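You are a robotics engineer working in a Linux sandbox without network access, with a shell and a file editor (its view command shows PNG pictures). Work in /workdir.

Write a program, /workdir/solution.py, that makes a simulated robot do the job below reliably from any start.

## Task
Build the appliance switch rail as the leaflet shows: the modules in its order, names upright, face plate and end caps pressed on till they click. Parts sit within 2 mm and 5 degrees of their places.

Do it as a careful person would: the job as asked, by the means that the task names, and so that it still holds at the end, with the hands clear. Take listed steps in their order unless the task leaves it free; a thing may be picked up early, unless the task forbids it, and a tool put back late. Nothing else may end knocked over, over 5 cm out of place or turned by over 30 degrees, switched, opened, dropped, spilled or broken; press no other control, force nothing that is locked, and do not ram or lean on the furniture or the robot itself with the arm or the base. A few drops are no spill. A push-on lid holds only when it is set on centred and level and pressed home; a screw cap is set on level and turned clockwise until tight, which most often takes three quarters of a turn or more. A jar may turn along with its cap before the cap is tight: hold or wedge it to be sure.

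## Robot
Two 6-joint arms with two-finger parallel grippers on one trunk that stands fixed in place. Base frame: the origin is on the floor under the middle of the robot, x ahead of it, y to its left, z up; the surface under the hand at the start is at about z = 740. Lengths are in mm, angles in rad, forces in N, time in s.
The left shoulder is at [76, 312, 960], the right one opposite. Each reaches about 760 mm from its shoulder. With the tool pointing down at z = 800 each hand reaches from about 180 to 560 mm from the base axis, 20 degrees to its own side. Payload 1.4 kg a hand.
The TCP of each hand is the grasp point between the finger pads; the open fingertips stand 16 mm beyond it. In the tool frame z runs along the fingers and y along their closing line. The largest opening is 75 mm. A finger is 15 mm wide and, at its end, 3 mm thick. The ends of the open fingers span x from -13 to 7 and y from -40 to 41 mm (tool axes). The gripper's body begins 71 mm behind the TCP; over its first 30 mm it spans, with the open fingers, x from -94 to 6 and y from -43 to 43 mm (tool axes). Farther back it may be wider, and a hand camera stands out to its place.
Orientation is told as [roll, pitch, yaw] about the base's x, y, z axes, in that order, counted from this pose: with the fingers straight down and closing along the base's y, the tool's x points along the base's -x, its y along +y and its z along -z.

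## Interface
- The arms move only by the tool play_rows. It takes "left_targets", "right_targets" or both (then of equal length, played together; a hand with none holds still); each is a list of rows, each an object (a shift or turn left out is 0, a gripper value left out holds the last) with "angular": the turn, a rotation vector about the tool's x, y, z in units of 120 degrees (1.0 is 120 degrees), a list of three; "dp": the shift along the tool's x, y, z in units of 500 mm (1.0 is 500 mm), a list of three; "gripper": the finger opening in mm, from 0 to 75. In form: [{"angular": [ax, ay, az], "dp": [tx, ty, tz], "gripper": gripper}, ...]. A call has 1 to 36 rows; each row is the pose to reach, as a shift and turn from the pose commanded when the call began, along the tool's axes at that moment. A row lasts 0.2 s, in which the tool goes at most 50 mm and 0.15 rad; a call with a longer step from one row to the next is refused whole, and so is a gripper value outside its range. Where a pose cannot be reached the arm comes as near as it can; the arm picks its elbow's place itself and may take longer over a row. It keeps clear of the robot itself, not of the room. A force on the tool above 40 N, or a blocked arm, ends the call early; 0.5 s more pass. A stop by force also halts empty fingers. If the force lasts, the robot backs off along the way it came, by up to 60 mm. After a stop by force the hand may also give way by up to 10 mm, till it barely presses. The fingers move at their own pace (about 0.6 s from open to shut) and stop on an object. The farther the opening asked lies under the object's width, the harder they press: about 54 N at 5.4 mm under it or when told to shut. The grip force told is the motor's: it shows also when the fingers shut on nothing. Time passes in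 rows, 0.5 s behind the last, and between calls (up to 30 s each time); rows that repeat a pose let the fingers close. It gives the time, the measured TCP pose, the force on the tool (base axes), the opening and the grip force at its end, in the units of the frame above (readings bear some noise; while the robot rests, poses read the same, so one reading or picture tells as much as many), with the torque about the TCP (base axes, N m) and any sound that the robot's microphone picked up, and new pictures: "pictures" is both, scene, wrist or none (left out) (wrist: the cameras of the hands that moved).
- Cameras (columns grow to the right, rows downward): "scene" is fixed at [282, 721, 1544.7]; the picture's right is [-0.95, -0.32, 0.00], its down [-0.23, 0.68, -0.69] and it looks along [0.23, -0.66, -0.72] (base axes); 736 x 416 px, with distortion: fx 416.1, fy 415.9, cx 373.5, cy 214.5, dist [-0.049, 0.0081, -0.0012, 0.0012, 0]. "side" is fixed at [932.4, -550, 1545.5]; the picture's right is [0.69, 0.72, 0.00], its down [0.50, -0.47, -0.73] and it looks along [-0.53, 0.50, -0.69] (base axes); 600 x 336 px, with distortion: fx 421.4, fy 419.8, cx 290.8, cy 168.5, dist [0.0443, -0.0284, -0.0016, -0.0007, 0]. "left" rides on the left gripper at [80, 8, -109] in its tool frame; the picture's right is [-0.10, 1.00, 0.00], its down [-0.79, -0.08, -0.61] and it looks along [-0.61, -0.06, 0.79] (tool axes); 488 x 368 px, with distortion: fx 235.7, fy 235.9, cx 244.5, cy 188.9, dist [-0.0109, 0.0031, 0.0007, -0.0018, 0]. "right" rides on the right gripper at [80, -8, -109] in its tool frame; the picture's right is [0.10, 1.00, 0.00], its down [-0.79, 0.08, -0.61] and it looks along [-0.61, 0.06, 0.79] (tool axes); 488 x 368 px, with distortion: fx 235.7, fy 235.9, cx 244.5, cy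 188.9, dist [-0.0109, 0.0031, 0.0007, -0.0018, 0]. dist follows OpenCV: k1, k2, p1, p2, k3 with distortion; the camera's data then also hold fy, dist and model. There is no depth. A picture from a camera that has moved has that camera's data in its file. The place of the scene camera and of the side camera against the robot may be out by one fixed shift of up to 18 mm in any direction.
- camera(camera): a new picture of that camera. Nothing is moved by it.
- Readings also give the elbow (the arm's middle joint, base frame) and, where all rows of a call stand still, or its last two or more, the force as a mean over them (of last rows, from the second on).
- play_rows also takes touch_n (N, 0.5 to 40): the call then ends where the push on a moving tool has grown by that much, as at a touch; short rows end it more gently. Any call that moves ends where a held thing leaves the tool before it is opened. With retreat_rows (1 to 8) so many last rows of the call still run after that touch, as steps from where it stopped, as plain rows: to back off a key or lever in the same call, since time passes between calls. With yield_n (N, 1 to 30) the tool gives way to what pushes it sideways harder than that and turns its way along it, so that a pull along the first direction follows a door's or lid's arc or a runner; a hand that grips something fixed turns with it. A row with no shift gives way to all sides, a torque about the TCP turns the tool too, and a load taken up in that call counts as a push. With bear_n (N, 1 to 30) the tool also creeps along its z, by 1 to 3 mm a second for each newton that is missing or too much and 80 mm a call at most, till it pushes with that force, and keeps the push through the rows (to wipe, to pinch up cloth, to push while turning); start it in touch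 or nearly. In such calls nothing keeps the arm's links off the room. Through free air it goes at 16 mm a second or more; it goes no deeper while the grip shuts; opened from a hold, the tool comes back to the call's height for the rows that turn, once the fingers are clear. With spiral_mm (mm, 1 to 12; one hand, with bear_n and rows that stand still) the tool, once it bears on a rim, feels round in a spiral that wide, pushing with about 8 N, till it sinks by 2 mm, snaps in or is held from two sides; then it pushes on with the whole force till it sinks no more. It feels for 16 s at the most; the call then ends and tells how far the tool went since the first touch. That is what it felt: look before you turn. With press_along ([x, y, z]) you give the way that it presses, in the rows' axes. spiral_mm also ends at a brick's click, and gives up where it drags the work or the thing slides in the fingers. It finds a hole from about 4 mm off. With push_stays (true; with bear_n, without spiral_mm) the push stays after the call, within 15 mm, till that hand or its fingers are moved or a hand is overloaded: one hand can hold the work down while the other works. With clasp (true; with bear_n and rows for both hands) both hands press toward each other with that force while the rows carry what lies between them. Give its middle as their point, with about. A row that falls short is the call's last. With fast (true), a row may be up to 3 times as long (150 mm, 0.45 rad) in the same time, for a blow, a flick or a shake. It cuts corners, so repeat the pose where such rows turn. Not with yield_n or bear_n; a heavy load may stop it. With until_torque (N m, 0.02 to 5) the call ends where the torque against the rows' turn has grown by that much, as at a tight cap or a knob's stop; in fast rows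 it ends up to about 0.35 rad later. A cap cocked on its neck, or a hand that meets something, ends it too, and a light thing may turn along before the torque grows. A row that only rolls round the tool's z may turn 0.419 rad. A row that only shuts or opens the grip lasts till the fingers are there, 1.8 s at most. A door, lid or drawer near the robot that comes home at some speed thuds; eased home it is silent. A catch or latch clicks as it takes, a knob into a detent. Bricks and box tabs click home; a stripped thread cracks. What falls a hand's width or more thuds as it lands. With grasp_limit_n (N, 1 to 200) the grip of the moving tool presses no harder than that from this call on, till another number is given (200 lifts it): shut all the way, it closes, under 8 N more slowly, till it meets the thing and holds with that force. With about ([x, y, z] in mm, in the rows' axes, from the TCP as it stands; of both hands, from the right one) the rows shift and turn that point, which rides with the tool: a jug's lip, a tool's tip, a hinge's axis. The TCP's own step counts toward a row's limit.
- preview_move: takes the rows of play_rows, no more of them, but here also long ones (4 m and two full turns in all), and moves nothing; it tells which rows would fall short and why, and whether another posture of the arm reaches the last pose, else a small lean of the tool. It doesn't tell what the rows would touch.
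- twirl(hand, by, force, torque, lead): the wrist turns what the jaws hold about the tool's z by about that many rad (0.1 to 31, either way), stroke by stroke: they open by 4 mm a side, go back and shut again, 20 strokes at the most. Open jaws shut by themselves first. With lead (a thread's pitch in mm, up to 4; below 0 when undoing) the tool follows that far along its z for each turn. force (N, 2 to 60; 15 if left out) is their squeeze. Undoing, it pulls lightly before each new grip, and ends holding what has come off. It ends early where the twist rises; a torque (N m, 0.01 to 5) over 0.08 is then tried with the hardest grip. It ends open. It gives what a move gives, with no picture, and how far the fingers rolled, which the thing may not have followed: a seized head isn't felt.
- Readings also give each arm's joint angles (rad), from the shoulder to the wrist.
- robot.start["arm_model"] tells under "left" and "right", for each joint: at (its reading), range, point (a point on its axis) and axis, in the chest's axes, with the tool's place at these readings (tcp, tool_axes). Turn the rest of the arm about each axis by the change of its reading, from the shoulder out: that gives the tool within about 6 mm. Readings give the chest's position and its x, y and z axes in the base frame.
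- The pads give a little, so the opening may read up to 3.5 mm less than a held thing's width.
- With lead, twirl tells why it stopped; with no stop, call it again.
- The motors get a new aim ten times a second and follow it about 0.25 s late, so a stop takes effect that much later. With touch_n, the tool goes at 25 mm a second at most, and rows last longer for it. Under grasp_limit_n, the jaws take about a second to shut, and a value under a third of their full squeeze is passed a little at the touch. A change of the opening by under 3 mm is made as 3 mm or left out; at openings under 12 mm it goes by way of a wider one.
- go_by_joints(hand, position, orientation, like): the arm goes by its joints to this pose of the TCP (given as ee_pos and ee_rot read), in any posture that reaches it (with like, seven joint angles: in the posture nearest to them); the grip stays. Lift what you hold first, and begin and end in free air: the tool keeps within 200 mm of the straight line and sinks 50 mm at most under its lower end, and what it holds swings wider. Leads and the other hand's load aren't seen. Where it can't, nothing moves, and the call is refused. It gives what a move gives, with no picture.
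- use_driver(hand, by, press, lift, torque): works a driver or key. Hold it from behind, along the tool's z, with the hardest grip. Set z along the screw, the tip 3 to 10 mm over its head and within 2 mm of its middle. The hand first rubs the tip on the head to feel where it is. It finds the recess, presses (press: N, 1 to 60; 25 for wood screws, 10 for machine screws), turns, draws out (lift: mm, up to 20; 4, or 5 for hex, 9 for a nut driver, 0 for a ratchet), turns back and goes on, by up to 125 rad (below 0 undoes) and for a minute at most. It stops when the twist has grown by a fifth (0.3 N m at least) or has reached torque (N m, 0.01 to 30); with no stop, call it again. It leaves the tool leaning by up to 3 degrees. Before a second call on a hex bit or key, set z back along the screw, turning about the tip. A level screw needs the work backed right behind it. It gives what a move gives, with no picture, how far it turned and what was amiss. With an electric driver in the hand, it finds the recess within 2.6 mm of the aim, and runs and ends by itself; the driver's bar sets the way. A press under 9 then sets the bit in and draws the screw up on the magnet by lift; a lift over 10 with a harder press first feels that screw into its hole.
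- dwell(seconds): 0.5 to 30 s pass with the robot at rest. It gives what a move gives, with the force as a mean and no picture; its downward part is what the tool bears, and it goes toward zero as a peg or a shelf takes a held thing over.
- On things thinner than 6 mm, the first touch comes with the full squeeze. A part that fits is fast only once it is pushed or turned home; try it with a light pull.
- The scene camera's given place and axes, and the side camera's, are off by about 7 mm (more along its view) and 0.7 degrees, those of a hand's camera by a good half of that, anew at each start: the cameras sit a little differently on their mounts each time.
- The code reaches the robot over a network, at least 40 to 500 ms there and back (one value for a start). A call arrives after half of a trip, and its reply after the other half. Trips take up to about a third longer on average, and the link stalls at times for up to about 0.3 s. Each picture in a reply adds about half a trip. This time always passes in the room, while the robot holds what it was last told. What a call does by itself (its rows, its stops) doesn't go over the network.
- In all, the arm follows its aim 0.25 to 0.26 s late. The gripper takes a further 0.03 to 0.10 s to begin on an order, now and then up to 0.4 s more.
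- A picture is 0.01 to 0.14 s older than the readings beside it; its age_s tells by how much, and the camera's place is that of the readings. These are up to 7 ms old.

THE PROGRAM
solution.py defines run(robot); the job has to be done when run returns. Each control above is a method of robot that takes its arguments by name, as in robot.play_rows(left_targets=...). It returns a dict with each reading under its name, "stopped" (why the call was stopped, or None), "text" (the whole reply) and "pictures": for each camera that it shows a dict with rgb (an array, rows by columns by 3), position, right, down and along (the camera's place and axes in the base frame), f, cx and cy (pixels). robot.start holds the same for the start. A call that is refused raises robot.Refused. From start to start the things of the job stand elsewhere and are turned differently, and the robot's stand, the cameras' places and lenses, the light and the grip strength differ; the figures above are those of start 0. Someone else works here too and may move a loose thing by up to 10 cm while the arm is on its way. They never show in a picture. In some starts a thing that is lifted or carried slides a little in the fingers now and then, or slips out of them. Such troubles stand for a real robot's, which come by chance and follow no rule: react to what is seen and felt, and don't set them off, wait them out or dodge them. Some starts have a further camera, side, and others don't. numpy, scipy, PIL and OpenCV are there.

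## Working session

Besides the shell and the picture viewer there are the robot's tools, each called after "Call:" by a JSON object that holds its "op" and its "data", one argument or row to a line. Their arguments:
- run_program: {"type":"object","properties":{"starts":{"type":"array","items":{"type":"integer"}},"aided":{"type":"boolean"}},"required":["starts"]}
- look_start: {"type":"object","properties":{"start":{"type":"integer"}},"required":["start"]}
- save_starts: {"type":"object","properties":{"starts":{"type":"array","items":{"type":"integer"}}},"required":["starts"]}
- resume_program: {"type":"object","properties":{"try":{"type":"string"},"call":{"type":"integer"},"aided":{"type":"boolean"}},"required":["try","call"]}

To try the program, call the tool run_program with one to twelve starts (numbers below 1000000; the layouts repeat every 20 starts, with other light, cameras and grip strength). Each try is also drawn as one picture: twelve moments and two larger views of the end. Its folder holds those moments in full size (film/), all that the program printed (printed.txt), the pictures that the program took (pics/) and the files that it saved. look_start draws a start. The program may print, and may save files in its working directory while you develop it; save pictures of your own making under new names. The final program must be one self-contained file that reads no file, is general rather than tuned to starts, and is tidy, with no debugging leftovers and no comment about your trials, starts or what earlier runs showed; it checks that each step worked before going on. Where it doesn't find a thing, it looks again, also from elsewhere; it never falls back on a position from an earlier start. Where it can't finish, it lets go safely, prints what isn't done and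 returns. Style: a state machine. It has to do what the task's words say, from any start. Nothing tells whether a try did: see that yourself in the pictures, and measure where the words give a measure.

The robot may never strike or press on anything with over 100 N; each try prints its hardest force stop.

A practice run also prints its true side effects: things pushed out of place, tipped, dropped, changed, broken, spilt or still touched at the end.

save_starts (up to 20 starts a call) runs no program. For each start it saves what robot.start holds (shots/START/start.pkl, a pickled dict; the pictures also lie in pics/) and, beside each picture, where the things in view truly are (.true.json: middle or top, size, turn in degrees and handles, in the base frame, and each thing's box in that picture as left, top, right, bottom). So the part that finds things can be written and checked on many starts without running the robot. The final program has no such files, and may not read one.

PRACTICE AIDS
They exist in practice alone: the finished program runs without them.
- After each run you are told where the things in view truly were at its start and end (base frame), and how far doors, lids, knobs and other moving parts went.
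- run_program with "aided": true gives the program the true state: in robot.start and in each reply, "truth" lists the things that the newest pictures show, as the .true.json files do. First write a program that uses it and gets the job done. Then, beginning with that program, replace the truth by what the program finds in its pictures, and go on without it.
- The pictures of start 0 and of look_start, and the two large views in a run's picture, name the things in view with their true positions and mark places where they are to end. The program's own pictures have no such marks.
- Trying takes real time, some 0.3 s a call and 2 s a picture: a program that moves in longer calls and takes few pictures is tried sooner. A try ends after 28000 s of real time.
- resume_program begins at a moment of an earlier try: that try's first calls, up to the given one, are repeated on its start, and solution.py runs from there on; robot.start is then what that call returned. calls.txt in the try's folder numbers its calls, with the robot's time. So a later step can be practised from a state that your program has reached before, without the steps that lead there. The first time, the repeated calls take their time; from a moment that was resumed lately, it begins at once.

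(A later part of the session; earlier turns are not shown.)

```bash
cd /workdir && cp solution.py drop_solution.py && cp final_v1.py solution.py && cat src/a_geom.py src/b_kit.py src/c_view.py
```

```text
"""Builds the appliance switch rail with two soft arms and their hand cameras.

The arm readings are some degrees off, so every picture is fitted to edge models of the kit.
One Kalman filter holds the poses of the parts and the reading errors of both arms.
Parts go in corner first, which lets the soft joints take up the last millimetres.
Lengths are in mm, forces in N; angles are in rad unless a name or a table says degrees.
"""
from functools import partial
from itertools import cycle, permutations, product

import cv2
import numpy as np
from scipy.optimize import minimize

# --------------------------------------------------------------------------- poses

X, Y, Z = np.eye(3)


def rotation(rotvec):
    return cv2.Rodrigues(np.asarray(rotvec, float))[0]


def rotvec_of(R):
    v = np.array([R[2, 1] - R[1, 2], R[0, 2] - R[2, 0], R[1, 0] - R[0, 1]]) / 2
    sine, cosine = np.linalg.norm(v), (np.trace(R) - 1) / 2
    if cosine < -0.9:
        return cv2.Rodrigues(R)[0].ravel()
    return v * np.arctan2(sine, cosine) / sine if sine > 1e-12 else v


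def pose(place=(0, 0, 0), R=None):
    T = np.eye(4)
    T[:3, 3] = place
    if R is not None:
        T[:3, :3] = R
    return T


def shift(x=0.0, y=0.0, z=0.0):
    return pose((x, y, z))


def turn(axis, degrees):
    return pose(R=rotation(axis * np.radians(degrees)))


def inverse(T):
    return pose(-T[:3, :3].T @ T[:3, 3], T[:3, :3].T)


def carry(T, points):
    return np.asarray(points, float) @ T[:3, :3].T + T[:3, 3]


def about(point, motion):
    """The motion carried out about a point."""
    return pose(point) @ motion @ pose(-np.asarray(point, float))


def from_twist(twist):
    return pose(twist[:3], rotation(twist[3:]))


def to_twist(T):
    return np.r_[T[:3, 3], rotvec_of(T[:3, :3])]


def blend(A, B, share):
    return A @ from_twist(to_twist(inverse(A) @ B) * share)


def heading(T):
    return np.degrees(np.arctan2(T[1, 0], T[0, 0]))


def gap(A, B):
    """Distance in mm and angle in degrees between two poses."""
    twist = to_twist(inverse(A) @ B)
    return np.linalg.norm(twist[:3]), np.degrees(np.linalg.norm(twist[3:]))


def adjoint(T):
    """Maps a small twist in the frame T to the same motion in T's parent frame."""
    R = T[:3, :3]
    return np.block([[R, np.cross(T[:3, 3], R.T).T], [np.zeros((3, 3)), R]])


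DOWN = pose(R=np.diag([-1.0, 1.0, -1.0]))


def pointing(yaw, tilt):
    """Fingers down, leaning by tilt degrees toward the direction yaw; the camera is behind."""
    return turn(Z, yaw) @ turn(Y, -tilt) @ DOWN


# --------------------------------------------------------------------------- the kit
# Part frames: x across the rail, y along it toward the gland, z up from the part's underside.

TABLE_Z, BOARD_Z, BOARD_THICK = 740.0, 752.0, 10.3
BOARD_HALF = (125.0, 430.0)
PITCH = 28.0
SLOT_Y = (3.5 - np.arange(8)) * PITCH
TROUGH_HIGH, GRID_HIGH, PLATE_HIGH, MODULE_HIGH, CAP_HIGH = 34.0, 15.8, 13.5, 43.7, 24.3
GRID_SINK, MODULE_SINK, PIN_LONG = 8.0, 28.3, 10.6
CAP_Y = 138.2


class Shape:
    """Edge points with their directions and face normals, and boxes that block the view."""

    def __init__(self, spacing=2.0):
        self.spacing = spacing
        self.points, self.along, self.normals, self.boxes = [], [], [], []

    def edge(self, a, b, normal_a, normal_b):
        a, b = np.array(a, float), np.array(b, float)
        length = np.linalg.norm(b - a)
        count = max(1, int((length - 2) / self.spacing))
        margin = min(1.5 / length, 1 / 3)
        for share in margin + (1 - 2 * margin) * (np.arange(count) + 0.5) / count:
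            self.points.append(a + (b - a) * share)
            self.along.append((b - a) / length)
            self.normals.append([normal_a, normal_b])

    def rim(self, hx, hy, z, y=0.0, up=1, out=1, ends=True):
        for s in (1, -1):
            self.edge((s * hx, y - hy, z), (s * hx, y + hy, z), up * Z, out * s * X)
            if ends:
                self.edge((-hx, y + s * hy, z), (hx, y + s * hy, z), up * Z, out * s * Y)

    def posts(self, hx, hy, low, high):
        for s in (1, -1):
            for t in (1, -1):
                self.edge((s * hx, t * hy, low), (s * hx, t * hy, high), s * X, t * Y)

    def ring(self, centre, radius):
        for angle in np.arange(12) * np.pi / 6:
            self.points.append(centre + radius * np.array([np.cos(angle), np.sin(angle), 0]))
            self.along.append([-np.sin(angle), np.cos(angle), 0])
            self.normals.append([Z, Z])

    def box(self, xs, ys, zs):
        self.boxes.append([[min(xs), min(ys), min(zs)], [max(xs), max(ys), max(zs)]])

    def ladder(self, hx, hy, low, high, window_x, window_y):
        for s in (1, -1):
            self.box((s * window_x, s * hx), (-hy, hy), (low, high))
        for ys in zip(np.r_[hy, SLOT_Y - window_y], np.r_[SLOT_Y + window_y, -hy]):
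            self.box((-window_x, window_x), ys, (low, high))
        self.rim(hx, hy, high)
        self.posts(hx, hy, 0, high)
        for y in SLOT_Y:
            self.rim(window_x, window_y, high, y, out=-1)

    def finish(self):
        for name in ("points", "along", "normals", "boxes"):
            setattr(self, name, np.array(getattr(self, name), float))
        self.low, self.high = self.boxes[:, 0].min(0), self.boxes[:, 1].max(0)
        self.centre = (self.low + self.high) / 2
        self.radius = np.linalg.norm(self.high - self.centre)
        return self


def make_shapes():
    board = Shape(6.0)
    board.rim(*BOARD_HALF, 0)
    board.rim(*BOARD_HALF, -BOARD_THICK, up=-1)
    board.box((-BOARD_HALF[0], BOARD_HALF[0]), (-BOARD_HALF[1], BOARD_HALF[1]), (-BOARD_THICK, -0.6))

    trough = Shape()
    for s in (1, -1):
        trough.box((s * 24, s * 26.9), (-150.2, 150.2), (0, TROUGH_HIGH))
        trough.box((-26.9, 26.9), (s * 125.6, s * 150.2), (0, TROUGH_HIGH))
        for t in (1, -1):
            trough.ring(np.array([t * 14, s * CAP_Y, TROUGH_HIGH]), 4.1)
    trough.box((-26.9, 26.9), (-150.2, 150.2), (0, 2))
    trough.rim(26.9, 150.2, TROUGH_HIGH)
    trough.rim(24, 125.6, TROUGH_HIGH, out=-1)
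    trough.posts(26.9, 150.2, 8, TROUGH_HIGH)

    grid = Shape()
    grid.ladder(23.5, 125, 0, GRID_HIGH, 18.2, 11.45)
    grid.rim(23.5, 125, 0, up=-1)

    plate = Shape()
    plate.ladder(27, 125, PLATE_HIGH - 2, PLATE_HIGH, 15.7, 11.15)
    plate.rim(27, 125, 0, up=-1, ends=False)
    for s in (1, -1):
        plate.box((s * 25, s * 27), (-125, 125), (0, PLATE_HIGH))

    module = Shape()
    flange = MODULE_SINK + 1.5
    module.box((-17.6, 17.6), (-10.7, 10.7), (0, MODULE_SINK))
    module.box((-21.2, 21.2), (-13, 13), (MODULE_SINK, flange))
    module.box((-14.75, 14.75), (-10.4, 10.4), (flange, MODULE_HIGH))
    module.rim(17.6, 10.7, 0, up=-1)
    module.posts(17.6, 10.7, 0, MODULE_SINK)
    module.rim(21.2, 13, flange)
    module.rim(14.75, 10.4, MODULE_HIGH)
    module.posts(14.75, 10.4, flange, MODULE_HIGH)

    cap = Shape()
    cap.box((-26.3, 26.3), (-11.3, 11.3), (PIN_LONG, CAP_HIGH))
    cap.rim(26.3, 11.3, CAP_HIGH)
    cap.rim(26.3, 11.3, PIN_LONG, up=-1)
    cap.posts(26.3, 11.3, PIN_LONG, CAP_HIGH)

    shapes = dict(board=board, trough=trough, grid=grid, plate=plate, module=module, cap=cap)
    return {kind: shape.finish() for kind, shape in shapes.items()}


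SHAPES = make_shapes()
COLOURS = ("red", "yellow", "green", "blue")
KIT = ([("trough", "pale"), ("grid", "dark"), ("plate", "pale")] + [("module", colour) for colour in COLOURS]
       + [("module", "pale")] * 4 + [("cap", "dark")] * 2)
LONG = ("trough", "grid", "plate")


def name_of(kind, colour):
    if kind == "module":
        return f"{colour} module" if colour in COLOURS else "fuse"
    return {"plate": "face plate", "cap": "end cap"}.get(kind, kind)


class Part:
    """A thing of the kit. Its pose T is in the room, in the tool frame of its holder, or on its base."""

    def __init__(self, kind, T, colour=None):
        self.kind, self.T, self.colour = kind, T, colour
        self.holder = self.base = None
        self.seen, self.match = 0, 0.0

    @property
    def name(self):
        return name_of(self.kind, self.colour)

    @property
    def shape(self):
        return SHAPES[self.kind]

    @property
    def world(self):
        if self.holder:
            return self.holder.tool @ self.T
        return self.base.T @ self.T if self.base else self.T

    def correct(self, step):
        self.T = self.T @ from_twist(step)


# --------------------------------------------------------------------------- pictures

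# Outline of the left hand's shut fingers as its camera sees them, in the tool frame.
FINGER_OUTLINE = np.array([
    [(5.8, -25.3, -57.8), (6.2, -24.8, -52.9), (6.0, -7.45, -11.1), (6.1, -1.8, 19.2),
     (1.6, -0.3, 16.85), (-5.25, -0.1, 16.2), (-18.1, -0.2, 2.55), (-54.7, -2.4, -40.55)],
    [(3.9, 24.95, -65.2), (5.95, 23.3, -48.9), (6.0, 7.4, -11.0), (6.0, 2.55, 15.7),
     (5.1, 0.35, 16.65), (-4.9, 0.15, 16.05), (-17.1, 0.2, 2.9), (-45.9, 2.05, -29.45)]])
FINGER_TIP = np.array([0.5, 0.0, 16.3])
RANDOM = np.random.default_rng(0)


def finger_outlines(side, opening):
    outlines = FINGER_OUTLINE + np.array([-Y, Y])[:, None] * opening / 2
    return outlines * (1, 1 if side == "left" else -1, 1)


def twisted(twists, points):
    """The points moved by each of the twists."""
    turned = np.array([rotation(twist[3:]).T for twist in twists], np.float32)
    return points.astype(np.float32) @ turned + twists[:, None, :3].astype(np.float32)


def climb(score, cov, tries):
    """The twist of the best score, from ever narrower random draws with the covariance cov."""
    root = np.linalg.cholesky(cov + 1e-10 * np.eye(6))
    best = np.zeros((1, 6))
    for width, count, keep in ((1.4, tries, 16), (0.45, tries // 2, 6), (0.15, tries // 4, 1)):
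        draws = np.r_[best, best[np.arange(count) % len(best)] + width * RANDOM.standard_normal((count, 6))]
        best = draws[np.argsort(0.002 * (draws ** 2).sum(1) - score(draws @ root.T))[:keep]]
    return root @ best[0]


def direction_of(normal):
    return np.round(np.arctan2(normal[:, 1], normal[:, 0]) * 8 / np.pi).astype(int) % 8


def edge_strengths(image):
    """Edge strength from 0 to 1 for eight directions of the edge's normal."""
    smooth = cv2.GaussianBlur(image, (0, 0), 0.8)
    gx, gy = cv2.Sobel(smooth, -1, 1, 0) / 8, cv2.Sobel(smooth, -1, 0, 1) / 8
    slopes = np.array([np.linalg.norm(gx * np.cos(a) + gy * np.sin(a), axis=2) for a in np.arange(8) * np.pi / 8], np.float32)
    strengths = np.maximum(slopes - 1.2 * np.roll(slopes, 4, 0), 0)
    return strengths / (strengths + 4)


def hsv(rgb):
    """Hue in degrees, saturation and value from 0 to 1."""
    rgb = np.asarray(rgb, np.float32)
    return np.moveaxis(cv2.cvtColor(rgb.reshape(1, -1, 3) / 255, cv2.COLOR_RGB2HSV).reshape(rgb.shape), -1, 0)


def tint(rgb):
    """A colour as log(red / green), log(blue / green) and a share of log(green)."""
    red, green, blue = np.moveaxis(np.log(np.asarray(rgb, np.float32) + 3), -1, 0)
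    return np.stack([red - green, blue - green, 0.3 * green], -1)


class View:
    """One picture with its camera model. T is the camera's pose."""

    def __init__(self, picture):
        self.rgb = picture["rgb"]
        self.height, self.width = self.rgb.shape[:2]
        self.focal = np.array([picture["f"], picture.get("fy", picture["f"])])
        self.centre = np.array([picture["cx"], picture["cy"]]) - 0.5
        self.dist = np.array(picture.get("dist", np.zeros(5)), float)
        u, _, vt = np.linalg.svd(np.array([picture["right"], picture["down"], picture["along"]]).T)
        self.T = pose(picture["position"], u @ vt)
        self.image = cv2.GaussianBlur(12 * np.sqrt(self.rgb.astype(np.float32) + 6), (0, 0), 0.6)
        self.mask = np.zeros((self.height, self.width), np.uint8)
        self.maps = self.wood_tint = None

    def pixels(self, points):
        """Pixels of points given in the camera frame."""
        depth = np.maximum(points[..., 2], 1e-3)
        x, y = np.clip(points[..., 0] / depth, -2, 2), np.clip(points[..., 1] / depth, -2, 2)
        k1, k2, p1, p2 = self.dist[:4].tolist()
        r2 = x * x + y * y
        radial = 1 + k1 * r2 + k2 * r2 * r2
        bent = np.stack([x * radial + 2 * p1 * x * y + p2 * (r2 + 2 * x * x),
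                         y * radial + 2 * p2 * x * y + p1 * (r2 + 2 * y * y)], -1)
        return bent * self.focal + self.centre

    def project(self, points):
        return self.pixels(carry(inverse(self.T), points))

    def cells(self, points):
        """Rows and columns of the pixels nearest to points given in the camera frame."""
        uv = self.pixels(points).round().astype(int)
        return np.clip(uv[..., 1], 0, self.height - 1), np.clip(uv[..., 0], 0, self.width - 1)

    def sample(self, uv, image=None):
        uv = uv.astype(np.float32)
        image = self.image if image is None else image
        return cv2.remap(image, uv[..., 0], uv[..., 1], cv2.INTER_LINEAR, borderMode=cv2.BORDER_REPLICATE)

    def clear(self, uv):
        """Which pixels lie in the picture and aren't hidden by the gripper."""
        u, v = uv[..., 0], uv[..., 1]
        inside = (u > 3) & (u < self.width - 4) & (v > 3) & (v < self.height - 4)
        return inside & (self.mask[(v * inside).astype(int), (u * inside).astype(int)] == 0)

    def hide_gripper(self, outlines, mount):
        fingers = self.pixels(carry(inverse(mount), outlines))
        for uv in fingers:
            polygon = np.r_[uv, [(uv[-1, 0], self.height), (uv[0, 0], self.height)]]
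            cv2.fillPoly(self.mask, [polygon.round().astype(np.int32)], 1)
        self.mask[int(fingers[:, 0, 1].min()) - 8:] = 1
        self.mask = cv2.dilate(self.mask, np.ones((7, 7), np.uint8))

    def visible(self, part, parts):
        """Indices of the part's edge points that this camera can see."""
        shape, T = part.shape, part.world
        eye = carry(inverse(T), self.T[:3, 3])
        rays = eye - shape.points
        facing = np.einsum("nkj,nj->nk", shape.normals, rays).max(1) > 0.08 * np.linalg.norm(rays, axis=1)
        local = carry(inverse(self.T) @ T, shape.points)
        index = np.flatnonzero(facing & (local[:, 2] > 30) & self.clear(self.pixels(local)))
        for other in parts:
            if not len(index):
                break
            M = inverse(other.world) @ T
            points = carry(M, shape.points[index])
            rays = carry(M, eye) - points
            share = np.clip(((other.shape.centre - points) * rays).sum(1) / (rays * rays).sum(1), 0, 1)
            near = np.linalg.norm(points + share[:, None] * rays - other.shape.centre, axis=1) < other.shape.radius + 1
            if not near.any():
                continue
            points, rays = points[near, None], rays[near, None] + 1e-9
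            shrink, start = (0.3, 0.0) if other is part else (-0.5, 0.005)
            a = (other.shape.boxes[:, 0] + shrink - points) / rays
            b = (other.shape.boxes[:, 1] - shrink - points) / rays
            enter, leave = np.minimum(a, b).max(2), np.maximum(a, b).min(2)
            near[near] = ((enter < leave) & (leave > start) & (enter < 1) & ((enter > start) | (other is not part))).any(1)
            index = index[~near]
        return index

    def edges(self, M, points, along):
        """Camera points, pixels, pixel normals and pixels per mm of edges in the frame M."""
        local = carry(M, points)
        uv = self.pixels(local)
        tangent = (self.pixels(local + 0.1 * along @ M[:3, :3].T) - uv) * 10
        scale = np.maximum(np.linalg.norm(tangent, axis=1), 1e-9)
        return local, uv, np.c_[-tangent[:, 1], tangent[:, 0]] / scale[:, None], scale

    def find_edges(self, uv, normal, spread):
        """Offset along the normal and weight of the best edge near each pixel."""
        reach = int(2 * spread + 1.5)
        steps = np.arange(-reach - 0.5, reach + 0.6, 0.5)
        line = uv[:, None] + steps[:, None] * normal[:, None]
        tangent = np.c_[normal[:, 1], -normal[:, 0]][:, None]
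        profile = sum(self.sample(line + k * tangent) for k in (-1, 0, 1)) / 3
        slope = np.linalg.norm(profile[:, 2:] - profile[:, :-2], axis=2)
        before, at, after, steps = slope[:, :-2], slope[:, 1:-1], slope[:, 2:], steps[2:-2]
        score = (at >= before) * (at > after) * at / (at + 12) * np.exp(-steps ** 2 / (2 * spread ** 2))
        best = np.arange(len(uv)), score.argmax(1)
        a, b, c = before[best], at[best], after[best]
        offset = steps[best[1]] + 0.5 * np.clip(0.5 * (a - c) / np.minimum(a - 2 * b + c, -1e-6), -1, 1)
        return offset, np.clip((b - 3) / 10, 0, 1) * (score[best] > 0)

    def pull(self, local, normal):
        """How the pixels move along their normals with a twist of the points about the camera."""
        depth = local[:, 2:]
        linear = self.focal[0] * np.c_[normal, -(normal * local[:, :2]).sum(1, keepdims=True) / depth] / depth
        return np.c_[linear, np.cross(local, linear)]

    def edge_maps(self):
        if self.maps is None:
            self.maps = np.array([cv2.GaussianBlur(np.where(self.mask > 0, np.float32(0.15), strength), (0, 0), 0.8)
                                  for strength in edge_strengths(self.image)])
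        return self.maps

    def wood(self):
        """How much each pixel looks like the board's wood, from 0 to 1."""
        rgb = cv2.GaussianBlur(self.rgb, (0, 0), 1.0)
        hue, saturation, _ = hsv(rgb)
        wood = np.clip((saturation - 0.2) / 0.12, 0, 1) * np.clip((14 - np.abs(hue - 29)) / 5, 0, 1)
        if self.wood_tint is None:
            return wood
        paper_to_wood = np.array([0.2, -0.24, 0])
        paleness = (self.wood_tint - tint(rgb)) @ paper_to_wood / (paper_to_wood @ paper_to_wood)
        return wood * np.clip((0.45 - paleness) / 0.3, 0, 1)

    def gauge_light(self, board):
        """Notes the tint that the board's wood has in this picture."""
        (rgb, shown), (wood, _) = (self.flatten(board.T, np.subtract(BOARD_HALF, 20), 3.0, image) for image in (self.rgb, self.wood()))
        bare = shown & (wood > 0.9)
        self.wood_tint = tint(np.percentile(rgb[bare], 60, axis=0)) if bare.sum() > 200 else None

    def flatten(self, T, half, step, image):
        """An image as it lies on the xy plane of T, rows along x, and which of its cells are in view."""
        xs, ys = (np.arange(-h, h + 1e-6, step) for h in half)
        uv = self.project(carry(T, np.stack(np.broadcast_arrays(xs[:, None], ys[None], 0.0), -1)))
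        return self.sample(uv, image), self.clear(uv)

    def scorer(self, chosen, parts, frame):
        """A function that tells how well the chosen parts fit the edges after each of some twists in a frame."""
        found = []
        for part in chosen:
            index = self.visible(part, parts)
            if len(index):
                found.append(self.edges(inverse(self.T) @ part.world, part.shape.points[index], part.shape.along[index]))
        if sum(len(local) for local, *_ in found) < 12:
            return lambda twists: np.zeros(len(twists))
        local, _, normal, scale = (np.concatenate(column) for column in zip(*found))
        some = np.random.default_rng(0).permutation(len(local))[:260]
        local, weight, direction = local[some], np.minimum(scale[some], 2), direction_of(normal[some])
        maps, M = self.edge_maps(), inverse(self.T) @ frame
        to_camera, pivot = adjoint(pose(R=M[:3, :3])), M[:3, 3].astype(np.float32)

        def score(twists):
            return maps[(direction, *self.cells(twisted(twists @ to_camera.T, local - pivot) + pivot))] @ weight / weight.sum()

        return score

    def search(self, chosen, parts, cov, tries=None):
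        """The twist of the chosen parts about the camera, drawn from cov, that fits the edges best."""
        return climb(self.scorer(chosen, parts, self.T), cov, tries or (6000 if np.trace(cov[3:, 3:]) > 0.025 ** 2 else 1200))

    def search_wood(self, board, cov):
        """The twist of the board about the camera that lets it cover most of the wood and least of all else."""
        uv = np.argwhere(self.mask[::4, ::4] == 0)[:, ::-1] * 4
        worth = self.sample(uv[None], cv2.GaussianBlur(self.wood(), (0, 0), 2.0))[0] - 0.3
        rays = np.c_[(uv - self.centre) / self.focal, np.ones(len(uv))]
        M, root = inverse(self.T) @ board.T, np.linalg.cholesky(cov + 1e-10 * np.eye(6))

        def cost(draw, softness):
            camera = inverse(from_twist(root @ draw) @ M)
            eye, way = camera[:3, 3], rays @ camera[:3, :3].T
            slope = way[:, :2] / np.maximum(-way[:, 2:], 1e-3)
            top, bottom = ((BOARD_HALF - np.abs(eye[:2] + slope * (eye[2] + depth))).min(1) for depth in (0, BOARD_THICK))
            return draw @ draw - np.tanh(np.maximum(top, bottom) / softness) @ worth

        best = np.zeros(6)
        for softness in (15, 3):
            best = minimize(cost, best, (softness,), "L-BFGS-B", options={"maxiter": 30}).x
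        return root @ best


def fit_mount(view, side, opening, nominal):
    """The camera's true pose in the tool frame, from the outline of the fingers in its picture."""
    points, along, inward = [], [], []
    for outline, sign in zip(finger_outlines(side, opening), (1, -1) if side == "left" else (-1, 1)):
        for a, b, count in zip(outline, outline[1:], (5, 14, 10, 1, 4, 8, 12)):
            for share in (np.arange(count) + 0.5) / count:
                points.append(a + (b - a) * share)
                along.append((b - a) / np.linalg.norm(b - a))
                inward.append(sign)
    points, along = np.array(points), np.array(along)
    local, _, normal, _ = view.edges(inverse(nominal), points, along)
    shifts = np.array(np.meshgrid(*[np.arange(-8, 8.1)] * 3)).reshape(3, -1).T
    uv = view.pixels(local + shifts[:, None])
    grey = cv2.GaussianBlur(view.image.sum(2), (0, 0), 1.0)
    contrast = (view.sample(uv - 1.5 * normal, grey) - view.sample(uv + 1.5 * normal, grey)) * inward
    mount = nominal @ pose(-shifts[(contrast / (np.abs(contrast) + 40)).sum(1).argmax()])
    prior = np.diag(1 / np.array([3, 3, 3, 0.004, 0.004, 0.004]) ** 2)
    for spread in (3, 2, 2, 1.5, 1.2, 1, 1):
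        local, uv, normal, _ = view.edges(inverse(mount), points, along)
        offset, weight = view.find_edges(uv, normal, spread)
        weight = 3 * weight / (1 + (2 * offset / spread) ** 2)
        J = -view.pull(local, normal)
        away = to_twist(inverse(nominal) @ mount)
        mount = mount @ from_twist(np.linalg.solve(prior + (J.T * weight) @ J, J.T @ (weight * offset) - prior @ away))
    return mount
```

```bash
cd /workdir && cat src/d_belief.py src/e_arm.py
```

```text
# --------------------------------------------------------------------------- the filter

POOR_MATCH = 0.65
# Errors of an arm's readings: joint offsets, joint flex, base shift, fixed and passing twist of the tool.
ERROR_SPREAD = np.r_[0.02, 0.03, 0.05, 0.07, 0.05, 0.05, [0.04] * 6, [5.0] * 6, [0.01] * 3, [1.3] * 3, [0.004] * 3]
JOLT_SPREAD = np.r_[np.zeros(21), [3.0] * 3, [0.012] * 3]


def spread6(flat, high, tip, spin):
    """Covariance of a part's pose: mm sideways, mm up, degrees of tipping, degrees about z."""
    return np.diag(np.r_[flat, flat, high, np.radians([tip, tip, spin])] ** 2)


def in_grip(part, across, slide, rock, swing):
    """Covariance of a held part: between the pads it mostly slides toward the fingertips and swings."""
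    M = adjoint(inverse(part.T))
    return M @ np.diag(np.r_[0.5 * slide, across, slide, np.radians([rock, swing, rock])] ** 2) @ M.T


def nudged(part):
    """Covariance of a part that has slid in the fingers or been pushed a little."""
    return in_grip(part, 0.3, 4.0, 0.5, 6.0) if part.holder else spread6(2.5, 0, 0, np.degrees(2 / part.shape.radius))


def mean_match(parts):
    weights = np.sqrt([part.seen for part in parts])
    return weights @ [part.match for part in parts] / weights.sum() if weights.any() else 1.0


class Belief:
    """Joint Kalman filter over the reading errors of the arms and the poses of the parts."""

    def __init__(self):
        self.cov = np.zeros((0, 0))
        self.rows = {}
        self.parts = []

    def enter(self, thing, cov):
        """Takes a thing in, or forgets what was known about it."""
        if thing not in self.rows:
            self.rows[thing] = slice(len(self.cov), len(self.cov) + len(cov))
            self.cov = np.pad(self.cov, (0, len(cov)))
            if isinstance(thing, Part):
                self.parts.append(thing)
        rows = self.rows[thing]
        self.cov[rows], self.cov[:, rows] = 0, 0
        self.cov[rows, rows] = cov

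    def forget(self, part):
        self.enter(part, np.eye(6))
        self.parts.remove(part)

    def anchor(self, board, arms, flat, spin):
        """Lets the board define the room's frame; the doubt about its place goes to both arms alike."""
        self.enter(board, spread6(0.1, 0.3, 0.02, 0.01))
        common = np.zeros((len(self.cov), 3))
        for arm in arms:
            first = self.rows[arm].start
            common[first, 2] = arm.axes[0, 2]
            common[first + 12:first + 15] = np.c_[X, Y, np.cross(Z, arm.pivots[0] - board.T[:3, 3])]
        self.cov += common @ np.diag([flat ** 2, flat ** 2, np.radians(spin) ** 2]) @ common.T

    def attach(self, part, base, T):
        """From now on the part rides on its base, near the pose T there."""
        part.base, part.T = base, T
        self.enter(part, spread6(0.3, 0.2, 0.05, np.degrees(0.3 / part.shape.radius)))

    def loosen(self, thing, cov):
        self.cov[self.rows[thing], self.rows[thing]] += cov

    def fade(self, arm, keep, noise):
        """Lets the passing share of an arm's error decay while the arm moves."""
        rows = slice(self.rows[arm].stop - 6, self.rows[arm].stop)
        arm.error[-6:] *= keep
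        self.cov[rows] *= keep
        self.cov[:, rows] *= keep
        self.cov[rows, rows] += noise

    def correct(self, step):
        for thing, rows in self.rows.items():
            thing.correct(step[rows])

    def snapshot(self):
        states = [(thing.T, thing.seen, thing.match) if isinstance(thing, Part) else thing.error.copy() for thing in self.rows]
        return self.cov.copy(), states

    def restore(self, snapshot):
        self.cov = snapshot[0].copy()
        for thing, state in zip(self.rows, snapshot[1]):
            if isinstance(thing, Part):
                thing.T, thing.seen, thing.match = state
            else:
                thing.correct(state - thing.error)

    def observe(self, arm, view, firm=()):
        """Fits the picture. Where the fit is poor, it tries again with more freedom and keeps the best."""
        parts = [part for part in self.parts if part.holder in (None, arm)]
        scene = [part for part in parts if not part.holder]
        before = self.snapshot()
        view.gauge_light(next(part for part in parts if part.kind == "board"))
        self.update(arm, view, parts)
        best, kept = mean_match(parts), self.snapshot()
        poor = [part for part in parts if part.seen > 40 and part.match < POOR_MATCH and part not in firm
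                and part.kind not in ("board", "trough") and not part.base]
        retries = [(0.01, {part: nudged(part) for part in poor})] if poor else []
        if mean_match(scene) < (0.88 if len(scene) == 1 else 0.78):
            retries += [(0.02, {arm: np.diag(JOLT_SPREAD ** 2)}), (0.04, {arm: np.diag((0.25 * ERROR_SPREAD) ** 2)})]
        for margin, freedom in retries:
            self.restore(before)
            for thing, cov in freedom.items():
                self.loosen(thing, cov)
            self.update(arm, view, parts)
            if mean_match(parts) > best + margin:
                best, kept = mean_match(parts), self.snapshot()
        self.restore(kept)
        view.T = arm.camera

    def doubt(self, part):
        """Roughly how far, in mm, the part's edges may lie from where they are thought to be."""
        variance = np.diag(self.cov)[self.rows[part]]
        return np.sqrt(variance[:3].max() + variance[3:].max() * part.shape.radius ** 2)

    def align(self, arm, view, thing, search):
        """Moves an arm's or a part's estimate to where a search of the picture puts it, and returns the step."""
        view.T, own = arm.camera, self.rows[thing]
        J = -arm.camera_jacobian() if thing is arm else adjoint(inverse(view.T) @ thing.world)
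        cov = J @ self.cov[own, own] @ J.T
        twist = search(cov)
        step = np.zeros(len(self.cov))
        step[own] = self.cov[own, own] @ J.T @ np.linalg.solve(cov + 1e-10 * np.eye(6), twist)
        self.correct(step)
        return step

    def update(self, arm, view, parts):
        """One filter step with a picture of the arm's camera: coarse searches, then a fit to the edges."""
        rows, prior = self.rows[arm], np.linalg.inv(self.cov)
        vague = [part for part in parts if self.doubt(part) > (1.5 if part.holder else 2.5) and not part.base]
        known = [part for part in parts if not part.holder and (part.base or part) not in vague]
        if len(parts) == 1:
            total = self.align(arm, view, arm, partial(view.search_wood, *parts))
            total += self.align(arm, view, arm, lambda cov: view.search(known, parts, cov / 400, 4000))
        else:
            total = self.align(arm, view, arm, partial(view.search, known, parts))
        for thing in vague:
            riders = [part for part in parts if (part.base or part) is thing]
            total += self.align(arm, view, thing, partial(view.search, riders, parts))
        for stage, spread in enumerate((2.5, 2.0, 1.6, 1.3, 1.1, 1.1) if len(parts) > 1 else (1.6, 1.3, 1.1, 1.1)):
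            view.T = arm.camera
            if stage % 2 == 0:
                shown = [(part, view.visible(part, parts)) for part in parts]
            found = []
            for part, index in shown:
                part.seen, part.match = len(index), 0.0
                if len(index):
                    points = part.shape.points[index]
                    _, uv, normal, scale = view.edges(inverse(view.T) @ part.world, points, part.shape.along[index])
                    offset, weight = view.find_edges(uv, normal, spread)
                    part.match = np.mean((np.abs(offset) < 1) & (weight > 0.1))
                    found.append((part, points, uv + offset[:, None] * normal, normal, weight * np.minimum(scale / 1.5, 1)))
            for _ in range(2):
                information, gradient = prior.copy(), -prior @ total
                to_camera, camera_jacobian = inverse(arm.camera), arm.camera_jacobian()
                for part, points, target, normal, weight in found:
                    M = to_camera @ part.world
                    local = carry(M, points)
                    miss = ((target - view.pixels(local)) * normal).sum(1)
                    weight = 0.7 * weight / (1 + (2 * miss / spread) ** 2)
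                    pull = view.pull(local, normal)
                    chain = np.zeros((6, len(prior)))
                    chain[:, self.rows[part]] = adjoint(M)
                    if part.base:
                        chain[:, self.rows[part.base]] = adjoint(to_camera @ part.base.T)
                    if part.holder is not arm:
                        chain[:, rows] = -camera_jacobian
                    information += chain.T @ ((pull.T * weight) @ pull) @ chain
                    gradient += chain.T @ (pull.T @ (weight * miss))
                step = np.linalg.solve(information, gradient)
                total += step
                self.correct(step)
        cov = np.linalg.inv(information)
        self.cov = (cov + cov.T) / 2


# --------------------------------------------------------------------------- the arms

JOINTS = [0, 1, 3, 4, 5, 6]
STIFFNESS = np.array([80, 80, 80, 10, 10, 10]) * 1000.0
FRICTION_LAG = np.array([3.5, 17, 12, 8, 8, 7]) / 1000
BACKLASH = np.array([0.003, 0, 0, 0, 0, 0])
FLEX = np.array([0.1, 0.1, 0.04, 0.05, 0.12, 0.08])
STRAIGHTEST_ELBOW, EASY = 0.3, 0.6


class Trouble(Exception):
    """A step didn't work."""


class Lost(Trouble):
    def __init__(self, part):
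        super().__init__(f"the {part.name} isn't where it was")
        self.part = part


class Arm:
    """One arm, steered in joint space with allowance for its soft, sticky joints."""

    def __init__(self, robot, side, belief):
        self.robot, self.side, self.belief = robot, side, belief
        self.sign = 1 if side == "left" else -1
        model, chest = robot.start["arm_model"][side], np.array(robot.start["chest position"])
        self.zero = np.array(model["at"])[JOINTS]
        self.limits = np.array(model["range"])[JOINTS].T
        self.pivots = np.array(model["point"])[JOINTS] + chest
        axes = np.array(model["axis"])[JOINTS]
        self.axes = axes / np.linalg.norm(axes, axis=1, keepdims=True)
        u, _, vt = np.linalg.svd(np.array(model["tool_axes"]).T)
        self.zero_tool = pose(np.array(model["tcp"]) + chest, u @ vt)
        self.error = np.zeros(len(ERROR_SPREAD))
        belief.enter(self, np.diag(ERROR_SPREAD ** 2))
        self.sag, self.lag = np.zeros(6), FRICTION_LAG.copy()
        self.held, self.adrift, self.clicks = None, True, 0
        self.q = np.array(robot.start[side + "_joint angles"])[JOINTS]
        self.ordered, self.slack = self.q, np.zeros(6)
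        self.read(robot.start)
        self.ordered, self.last_look = self.q, self.tool
        view = View(robot.start["pictures"][side])
        self.mount = fit_mount(view, side, self.opening, inverse(self.reading) @ view.T)

    def forward(self, q):
        """Pose of the tool and its Jacobian in the base frame."""
        T, axes, pivots = np.eye(4), [], []
        for axis, pivot, angle in zip(self.axes, self.pivots, q - self.zero):
            axes.append(T[:3, :3] @ axis)
            pivots.append(carry(T, pivot))
            R = rotation(axis * angle)
            T = T @ pose(pivot - R @ pivot, R)
        T = T @ self.zero_tool
        return T, np.hstack([np.cross(axes, T[:3, 3] - np.array(pivots)), axes]).T

    def solve(self, T, q, low=-np.inf, high=np.inf):
        """Joint angles near q and within bounds for a pose of the model, and the distance that remains."""
        scale = np.array([1, 1, 1, 200, 200, 200])
        q = np.clip(q, low, high)
        for _ in range(60):
            now, J = self.forward(q)
            miss = np.r_[T[:3, 3] - now[:3, 3], rotvec_of(T[:3, :3] @ now[:3, :3].T)] * scale
            J = J * scale[:, None]
            step = np.linalg.solve(J.T @ J + 20 * np.eye(6), J.T @ miss)
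            J = J * ~((q <= low) & (step < 0) | (q >= high) & (step > 0))
            step = np.linalg.solve(J.T @ J + 20 * np.eye(6), J.T @ miss)
            if np.abs(step).max() < 2e-5:
                break
            q = np.clip(q + step * min(1, 0.3 / np.abs(step).max()), low, high)
        return q, np.linalg.norm(miss)

    def joints_for(self, T, q):
        """Joint readings at which the unloaded tool truly has the pose T, and the distance that remains."""
        offsets, base, tool = self.error[:6], self.error[12:15], self.error[15:21] + self.error[21:]
        low, high = self.limits[0] + 0.04, self.limits[1] - 0.04
        low[2] = STRAIGHTEST_ELBOW
        q, miss = self.solve(pose(-base) @ T @ inverse(from_twist(tool)), q + offsets, low + offsets, high + offsets)
        return q - offsets, miss

    def ease(self, T):
        """How far a pose is from a straight elbow and from the joints' stops; 0 if it is out of reach."""
        q, miss = self.joints_for(T, self.zero)
        return 0.0 if miss > 0.5 else min(q[2], 0.1 + 4 * np.abs(self.limits - q).min())

    def eased(self, T):
        """The pose T, leaning outward as far as is needed to reach it with ease."""
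        outward = (T[:3, 3] - self.pivots[0]) * (1, 1, 0)
        axis = np.cross(outward / np.linalg.norm(outward), Z)
        best = 0.0, T
        for lean in range(0, 40, 3):
            leaning = about(T[:3, 3], turn(axis, lean)) @ T
            ease = self.ease(leaning)
            if ease > EASY:
                return leaning
            if ease > best[0] + 0.05:
                best = ease, leaning
        return best[1]

    def correct(self, step):
        self.error += step
        self.locate()

    def locate(self):
        self.links = self.q - self.slack - (FLEX + self.error[6:12]) * self.load
        T, self.jacobian = self.forward(self.links + self.error[:6])
        self.tool = pose(self.error[12:15]) @ T @ from_twist(self.error[15:21] + self.error[21:])

    @property
    def camera(self):
        return self.tool @ self.mount

    def camera_jacobian(self):
        """Twist of the camera in its own frame for a change of each error term."""
        to_tool = adjoint(pose(R=self.tool[:3, :3].T))
        joints = to_tool @ self.jacobian
        return adjoint(inverse(self.mount)) @ np.hstack([joints, -joints * self.load, to_tool[:, :3], np.eye(6), np.eye(6)])

    def call(self, control, **arguments):
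        """Calls the robot and listens: a part snaps when it latches and pops when it comes loose."""
        reply = control(**arguments)
        for line in reply["text"].split("\n"):
            if line.startswith("heard"):
                self.clicks += line.count("snap") - line.count("pop")
        return reply

    def read(self, reply):
        roll, pitch, yaw = np.degrees(reply[self.side + "_ee_rot"])
        self.reading = pose(reply[self.side + "_ee_pos"]) @ turn(Z, yaw) @ turn(Y, pitch) @ turn(X, roll) @ DOWN
        self.q = self.solve(self.reading, np.array(reply[self.side + "_joint angles"])[JOINTS])[0]
        stretch = self.ordered - self.q - self.sag
        self.load = stretch - np.clip(stretch, -self.lag, self.lag)
        self.opening = reply[self.side + "_grip_width"]
        self.force = np.array(reply[self.side + "_ft_force"])
        self.reply = reply
        self.locate()

    def play(self, orders, grip=None):
        """Sends joint orders as rows."""
        steps = [self.ordered]
        for order in orders:
            distance, angle = gap(self.forward(steps[-1])[0], self.forward(order)[0])
            count = int(max(distance / 45, angle / 8)) + 1
            steps.extend(np.linspace(steps[-1], order, count + 1)[1:])
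        for first in range(1, len(steps), 36):
            chunk, origin = steps[first:first + 36], inverse(self.forward(self.ordered)[0])
            twists = [to_twist(origin @ self.forward(order)[0]) for order in chunk]
            rows = [{"dp": list(t[:3] / 500), "angular": list(t[3:] / np.radians(120))} for t in twists]
            if grip is not None:
                rows = [dict(row, gripper=float(grip)) for row in rows]
            reply = self.call(self.robot.play_rows, **{self.side + "_targets": rows})
            for order in chunk:
                q = np.clip(self.q, order - self.sag - self.lag, order - self.sag + self.lag)
                self.q, self.slack = q, np.clip(self.slack + q - self.q, -BACKLASH, BACKLASH)
            self.ordered = chunk[-1]
            self.read(reply)
            if reply["stopped"]:
                self.ordered, self.adrift = self.q, True
                self.read(reply)
                raise Trouble(f"the {self.side} arm was stopped: {reply['stopped']}")

    def follow(self, poses, forces=None, grip=None):
        """Leads the tool through true poses, one a row, pushing with the given forces."""
        links, orders = self.links, []
        way = np.clip((self.ordered - self.q - self.sag) / self.lag, -1, 1)
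        slack = self.slack
        for k, T in enumerate(poses):
            previous, (links, miss) = links, self.joints_for(T, links)
            if miss > 25:
                raise Trouble(f"the {self.side} hand can't reach {T[:3, 3].round()}")
            way = np.clip(way + (links - previous) / (0.1 * self.lag), -1, 1)
            slack = np.clip(slack + (links - previous) * 10, -BACKLASH, BACKLASH)
            q = links + slack
            orders.append(q + self.sag + way * self.lag)
            if forces is not None:
                orders[-1] += (1 + FLEX) * (self.forward(q)[1].T @ forces[k]) / STIFFNESS
        self.play(orders, grip)
        if forces is None and not self.adrift:
            miss = np.clip(q - self.q, -0.02, 0.02) * (np.abs(way) > 0.9)
            self.sag += 0.4 * miss
            self.lag = np.clip(self.lag + 0.15 * miss * way, 0.4 * FRICTION_LAG, 2 * FRICTION_LAG)

    def move(self, *waypoints, pace=35.0, grip=None):
        """Moves through free air along straight lines and eases into the last pose."""
        poses, start = [], self.tool
        for T in waypoints:
            distance, angle = gap(start, T)
            length = max(distance / pace, angle / min(6.5, pace / 3), 0.5)
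            shares = np.arange(1, int(length) + 2) / (int(length) + 1)
            if T is waypoints[-1]:
                last = 1 - 1 / len(shares)
                shares = np.r_[shares[:-1], 1 - (1 - last) * np.array([0.4, 0.12, 0.02, 0])]
            poses += [blend(start, T, share) for share in shares]
            start = T
        self.follow(poses, grip=grip)

    def grip(self, opening):
        self.play([self.ordered] * 3, opening)

    def bear(self, force):
        """Presses straight down with a force."""
        aim, before = self.forward(self.ordered)[0], self.force[2]
        reply = self.call(self.robot.play_rows, **{self.side + "_targets": [{"dp": [0.0, 0.0, 0.0]}] * 10},
                          bear_n=force, press_along=list(aim[:3, :3].T @ -Z))
        height = self.reading[2, 3]
        self.read(reply)
        J = self.forward(self.q)[1]
        stiffness = np.linalg.inv((J / STIFFNESS) @ J.T)[2, 2]
        crept = height - self.reading[2, 3] + (self.force[2] - before) / stiffness
        self.ordered = self.q if reply["stopped"] else self.solve(shift(z=-crept) @ aim, self.ordered)[0]
        self.read(reply)
        self.adrift = True

    def settle(self):
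        """After a press the robot's aim is known only roughly; a move by the joints sets it anew."""
        if self.adrift:
            reply = self.call(self.robot.go_by_joints, hand=self.side, position=self.reply[self.side + "_ee_pos"],
                              orientation=self.reply[self.side + "_ee_rot"], like=self.reply[self.side + "_joint angles"])
            self.ordered, self.adrift = self.q, False
            self.read(reply)

    def snap(self):
        view = View(self.call(self.robot.camera, camera=self.side)["pictures"][self.side])
        view.hide_gripper(finger_outlines(self.side, self.opening), self.mount)
        view.T = self.camera
        return view

    def look(self, touching=False):
        """Takes a picture and brings the filter up to date with it."""
        view = self.snap()
        distance, angle = gap(self.last_look, self.tool)
        keep = np.exp(-distance / 200 - angle / 50 - (0.5 if touching else 0.06))
        self.belief.fade(self, keep, np.diag(ERROR_SPREAD[-6:] ** 2) * (1 - keep ** 2))
        self.locate()
        for part in self.belief.parts:
            if part.holder:
                self.belief.loosen(part, in_grip(part, 0.05, 0.12, 0.1, 0.4))
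            elif part.kind != "board" and not part.base:
                self.belief.loosen(part, spread6(0.08, 0, 0, np.degrees(0.05 / part.shape.radius)))
        self.belief.observe(self, view, [self.held] if touching else [])
        self.last_look = self.tool
        return view
```

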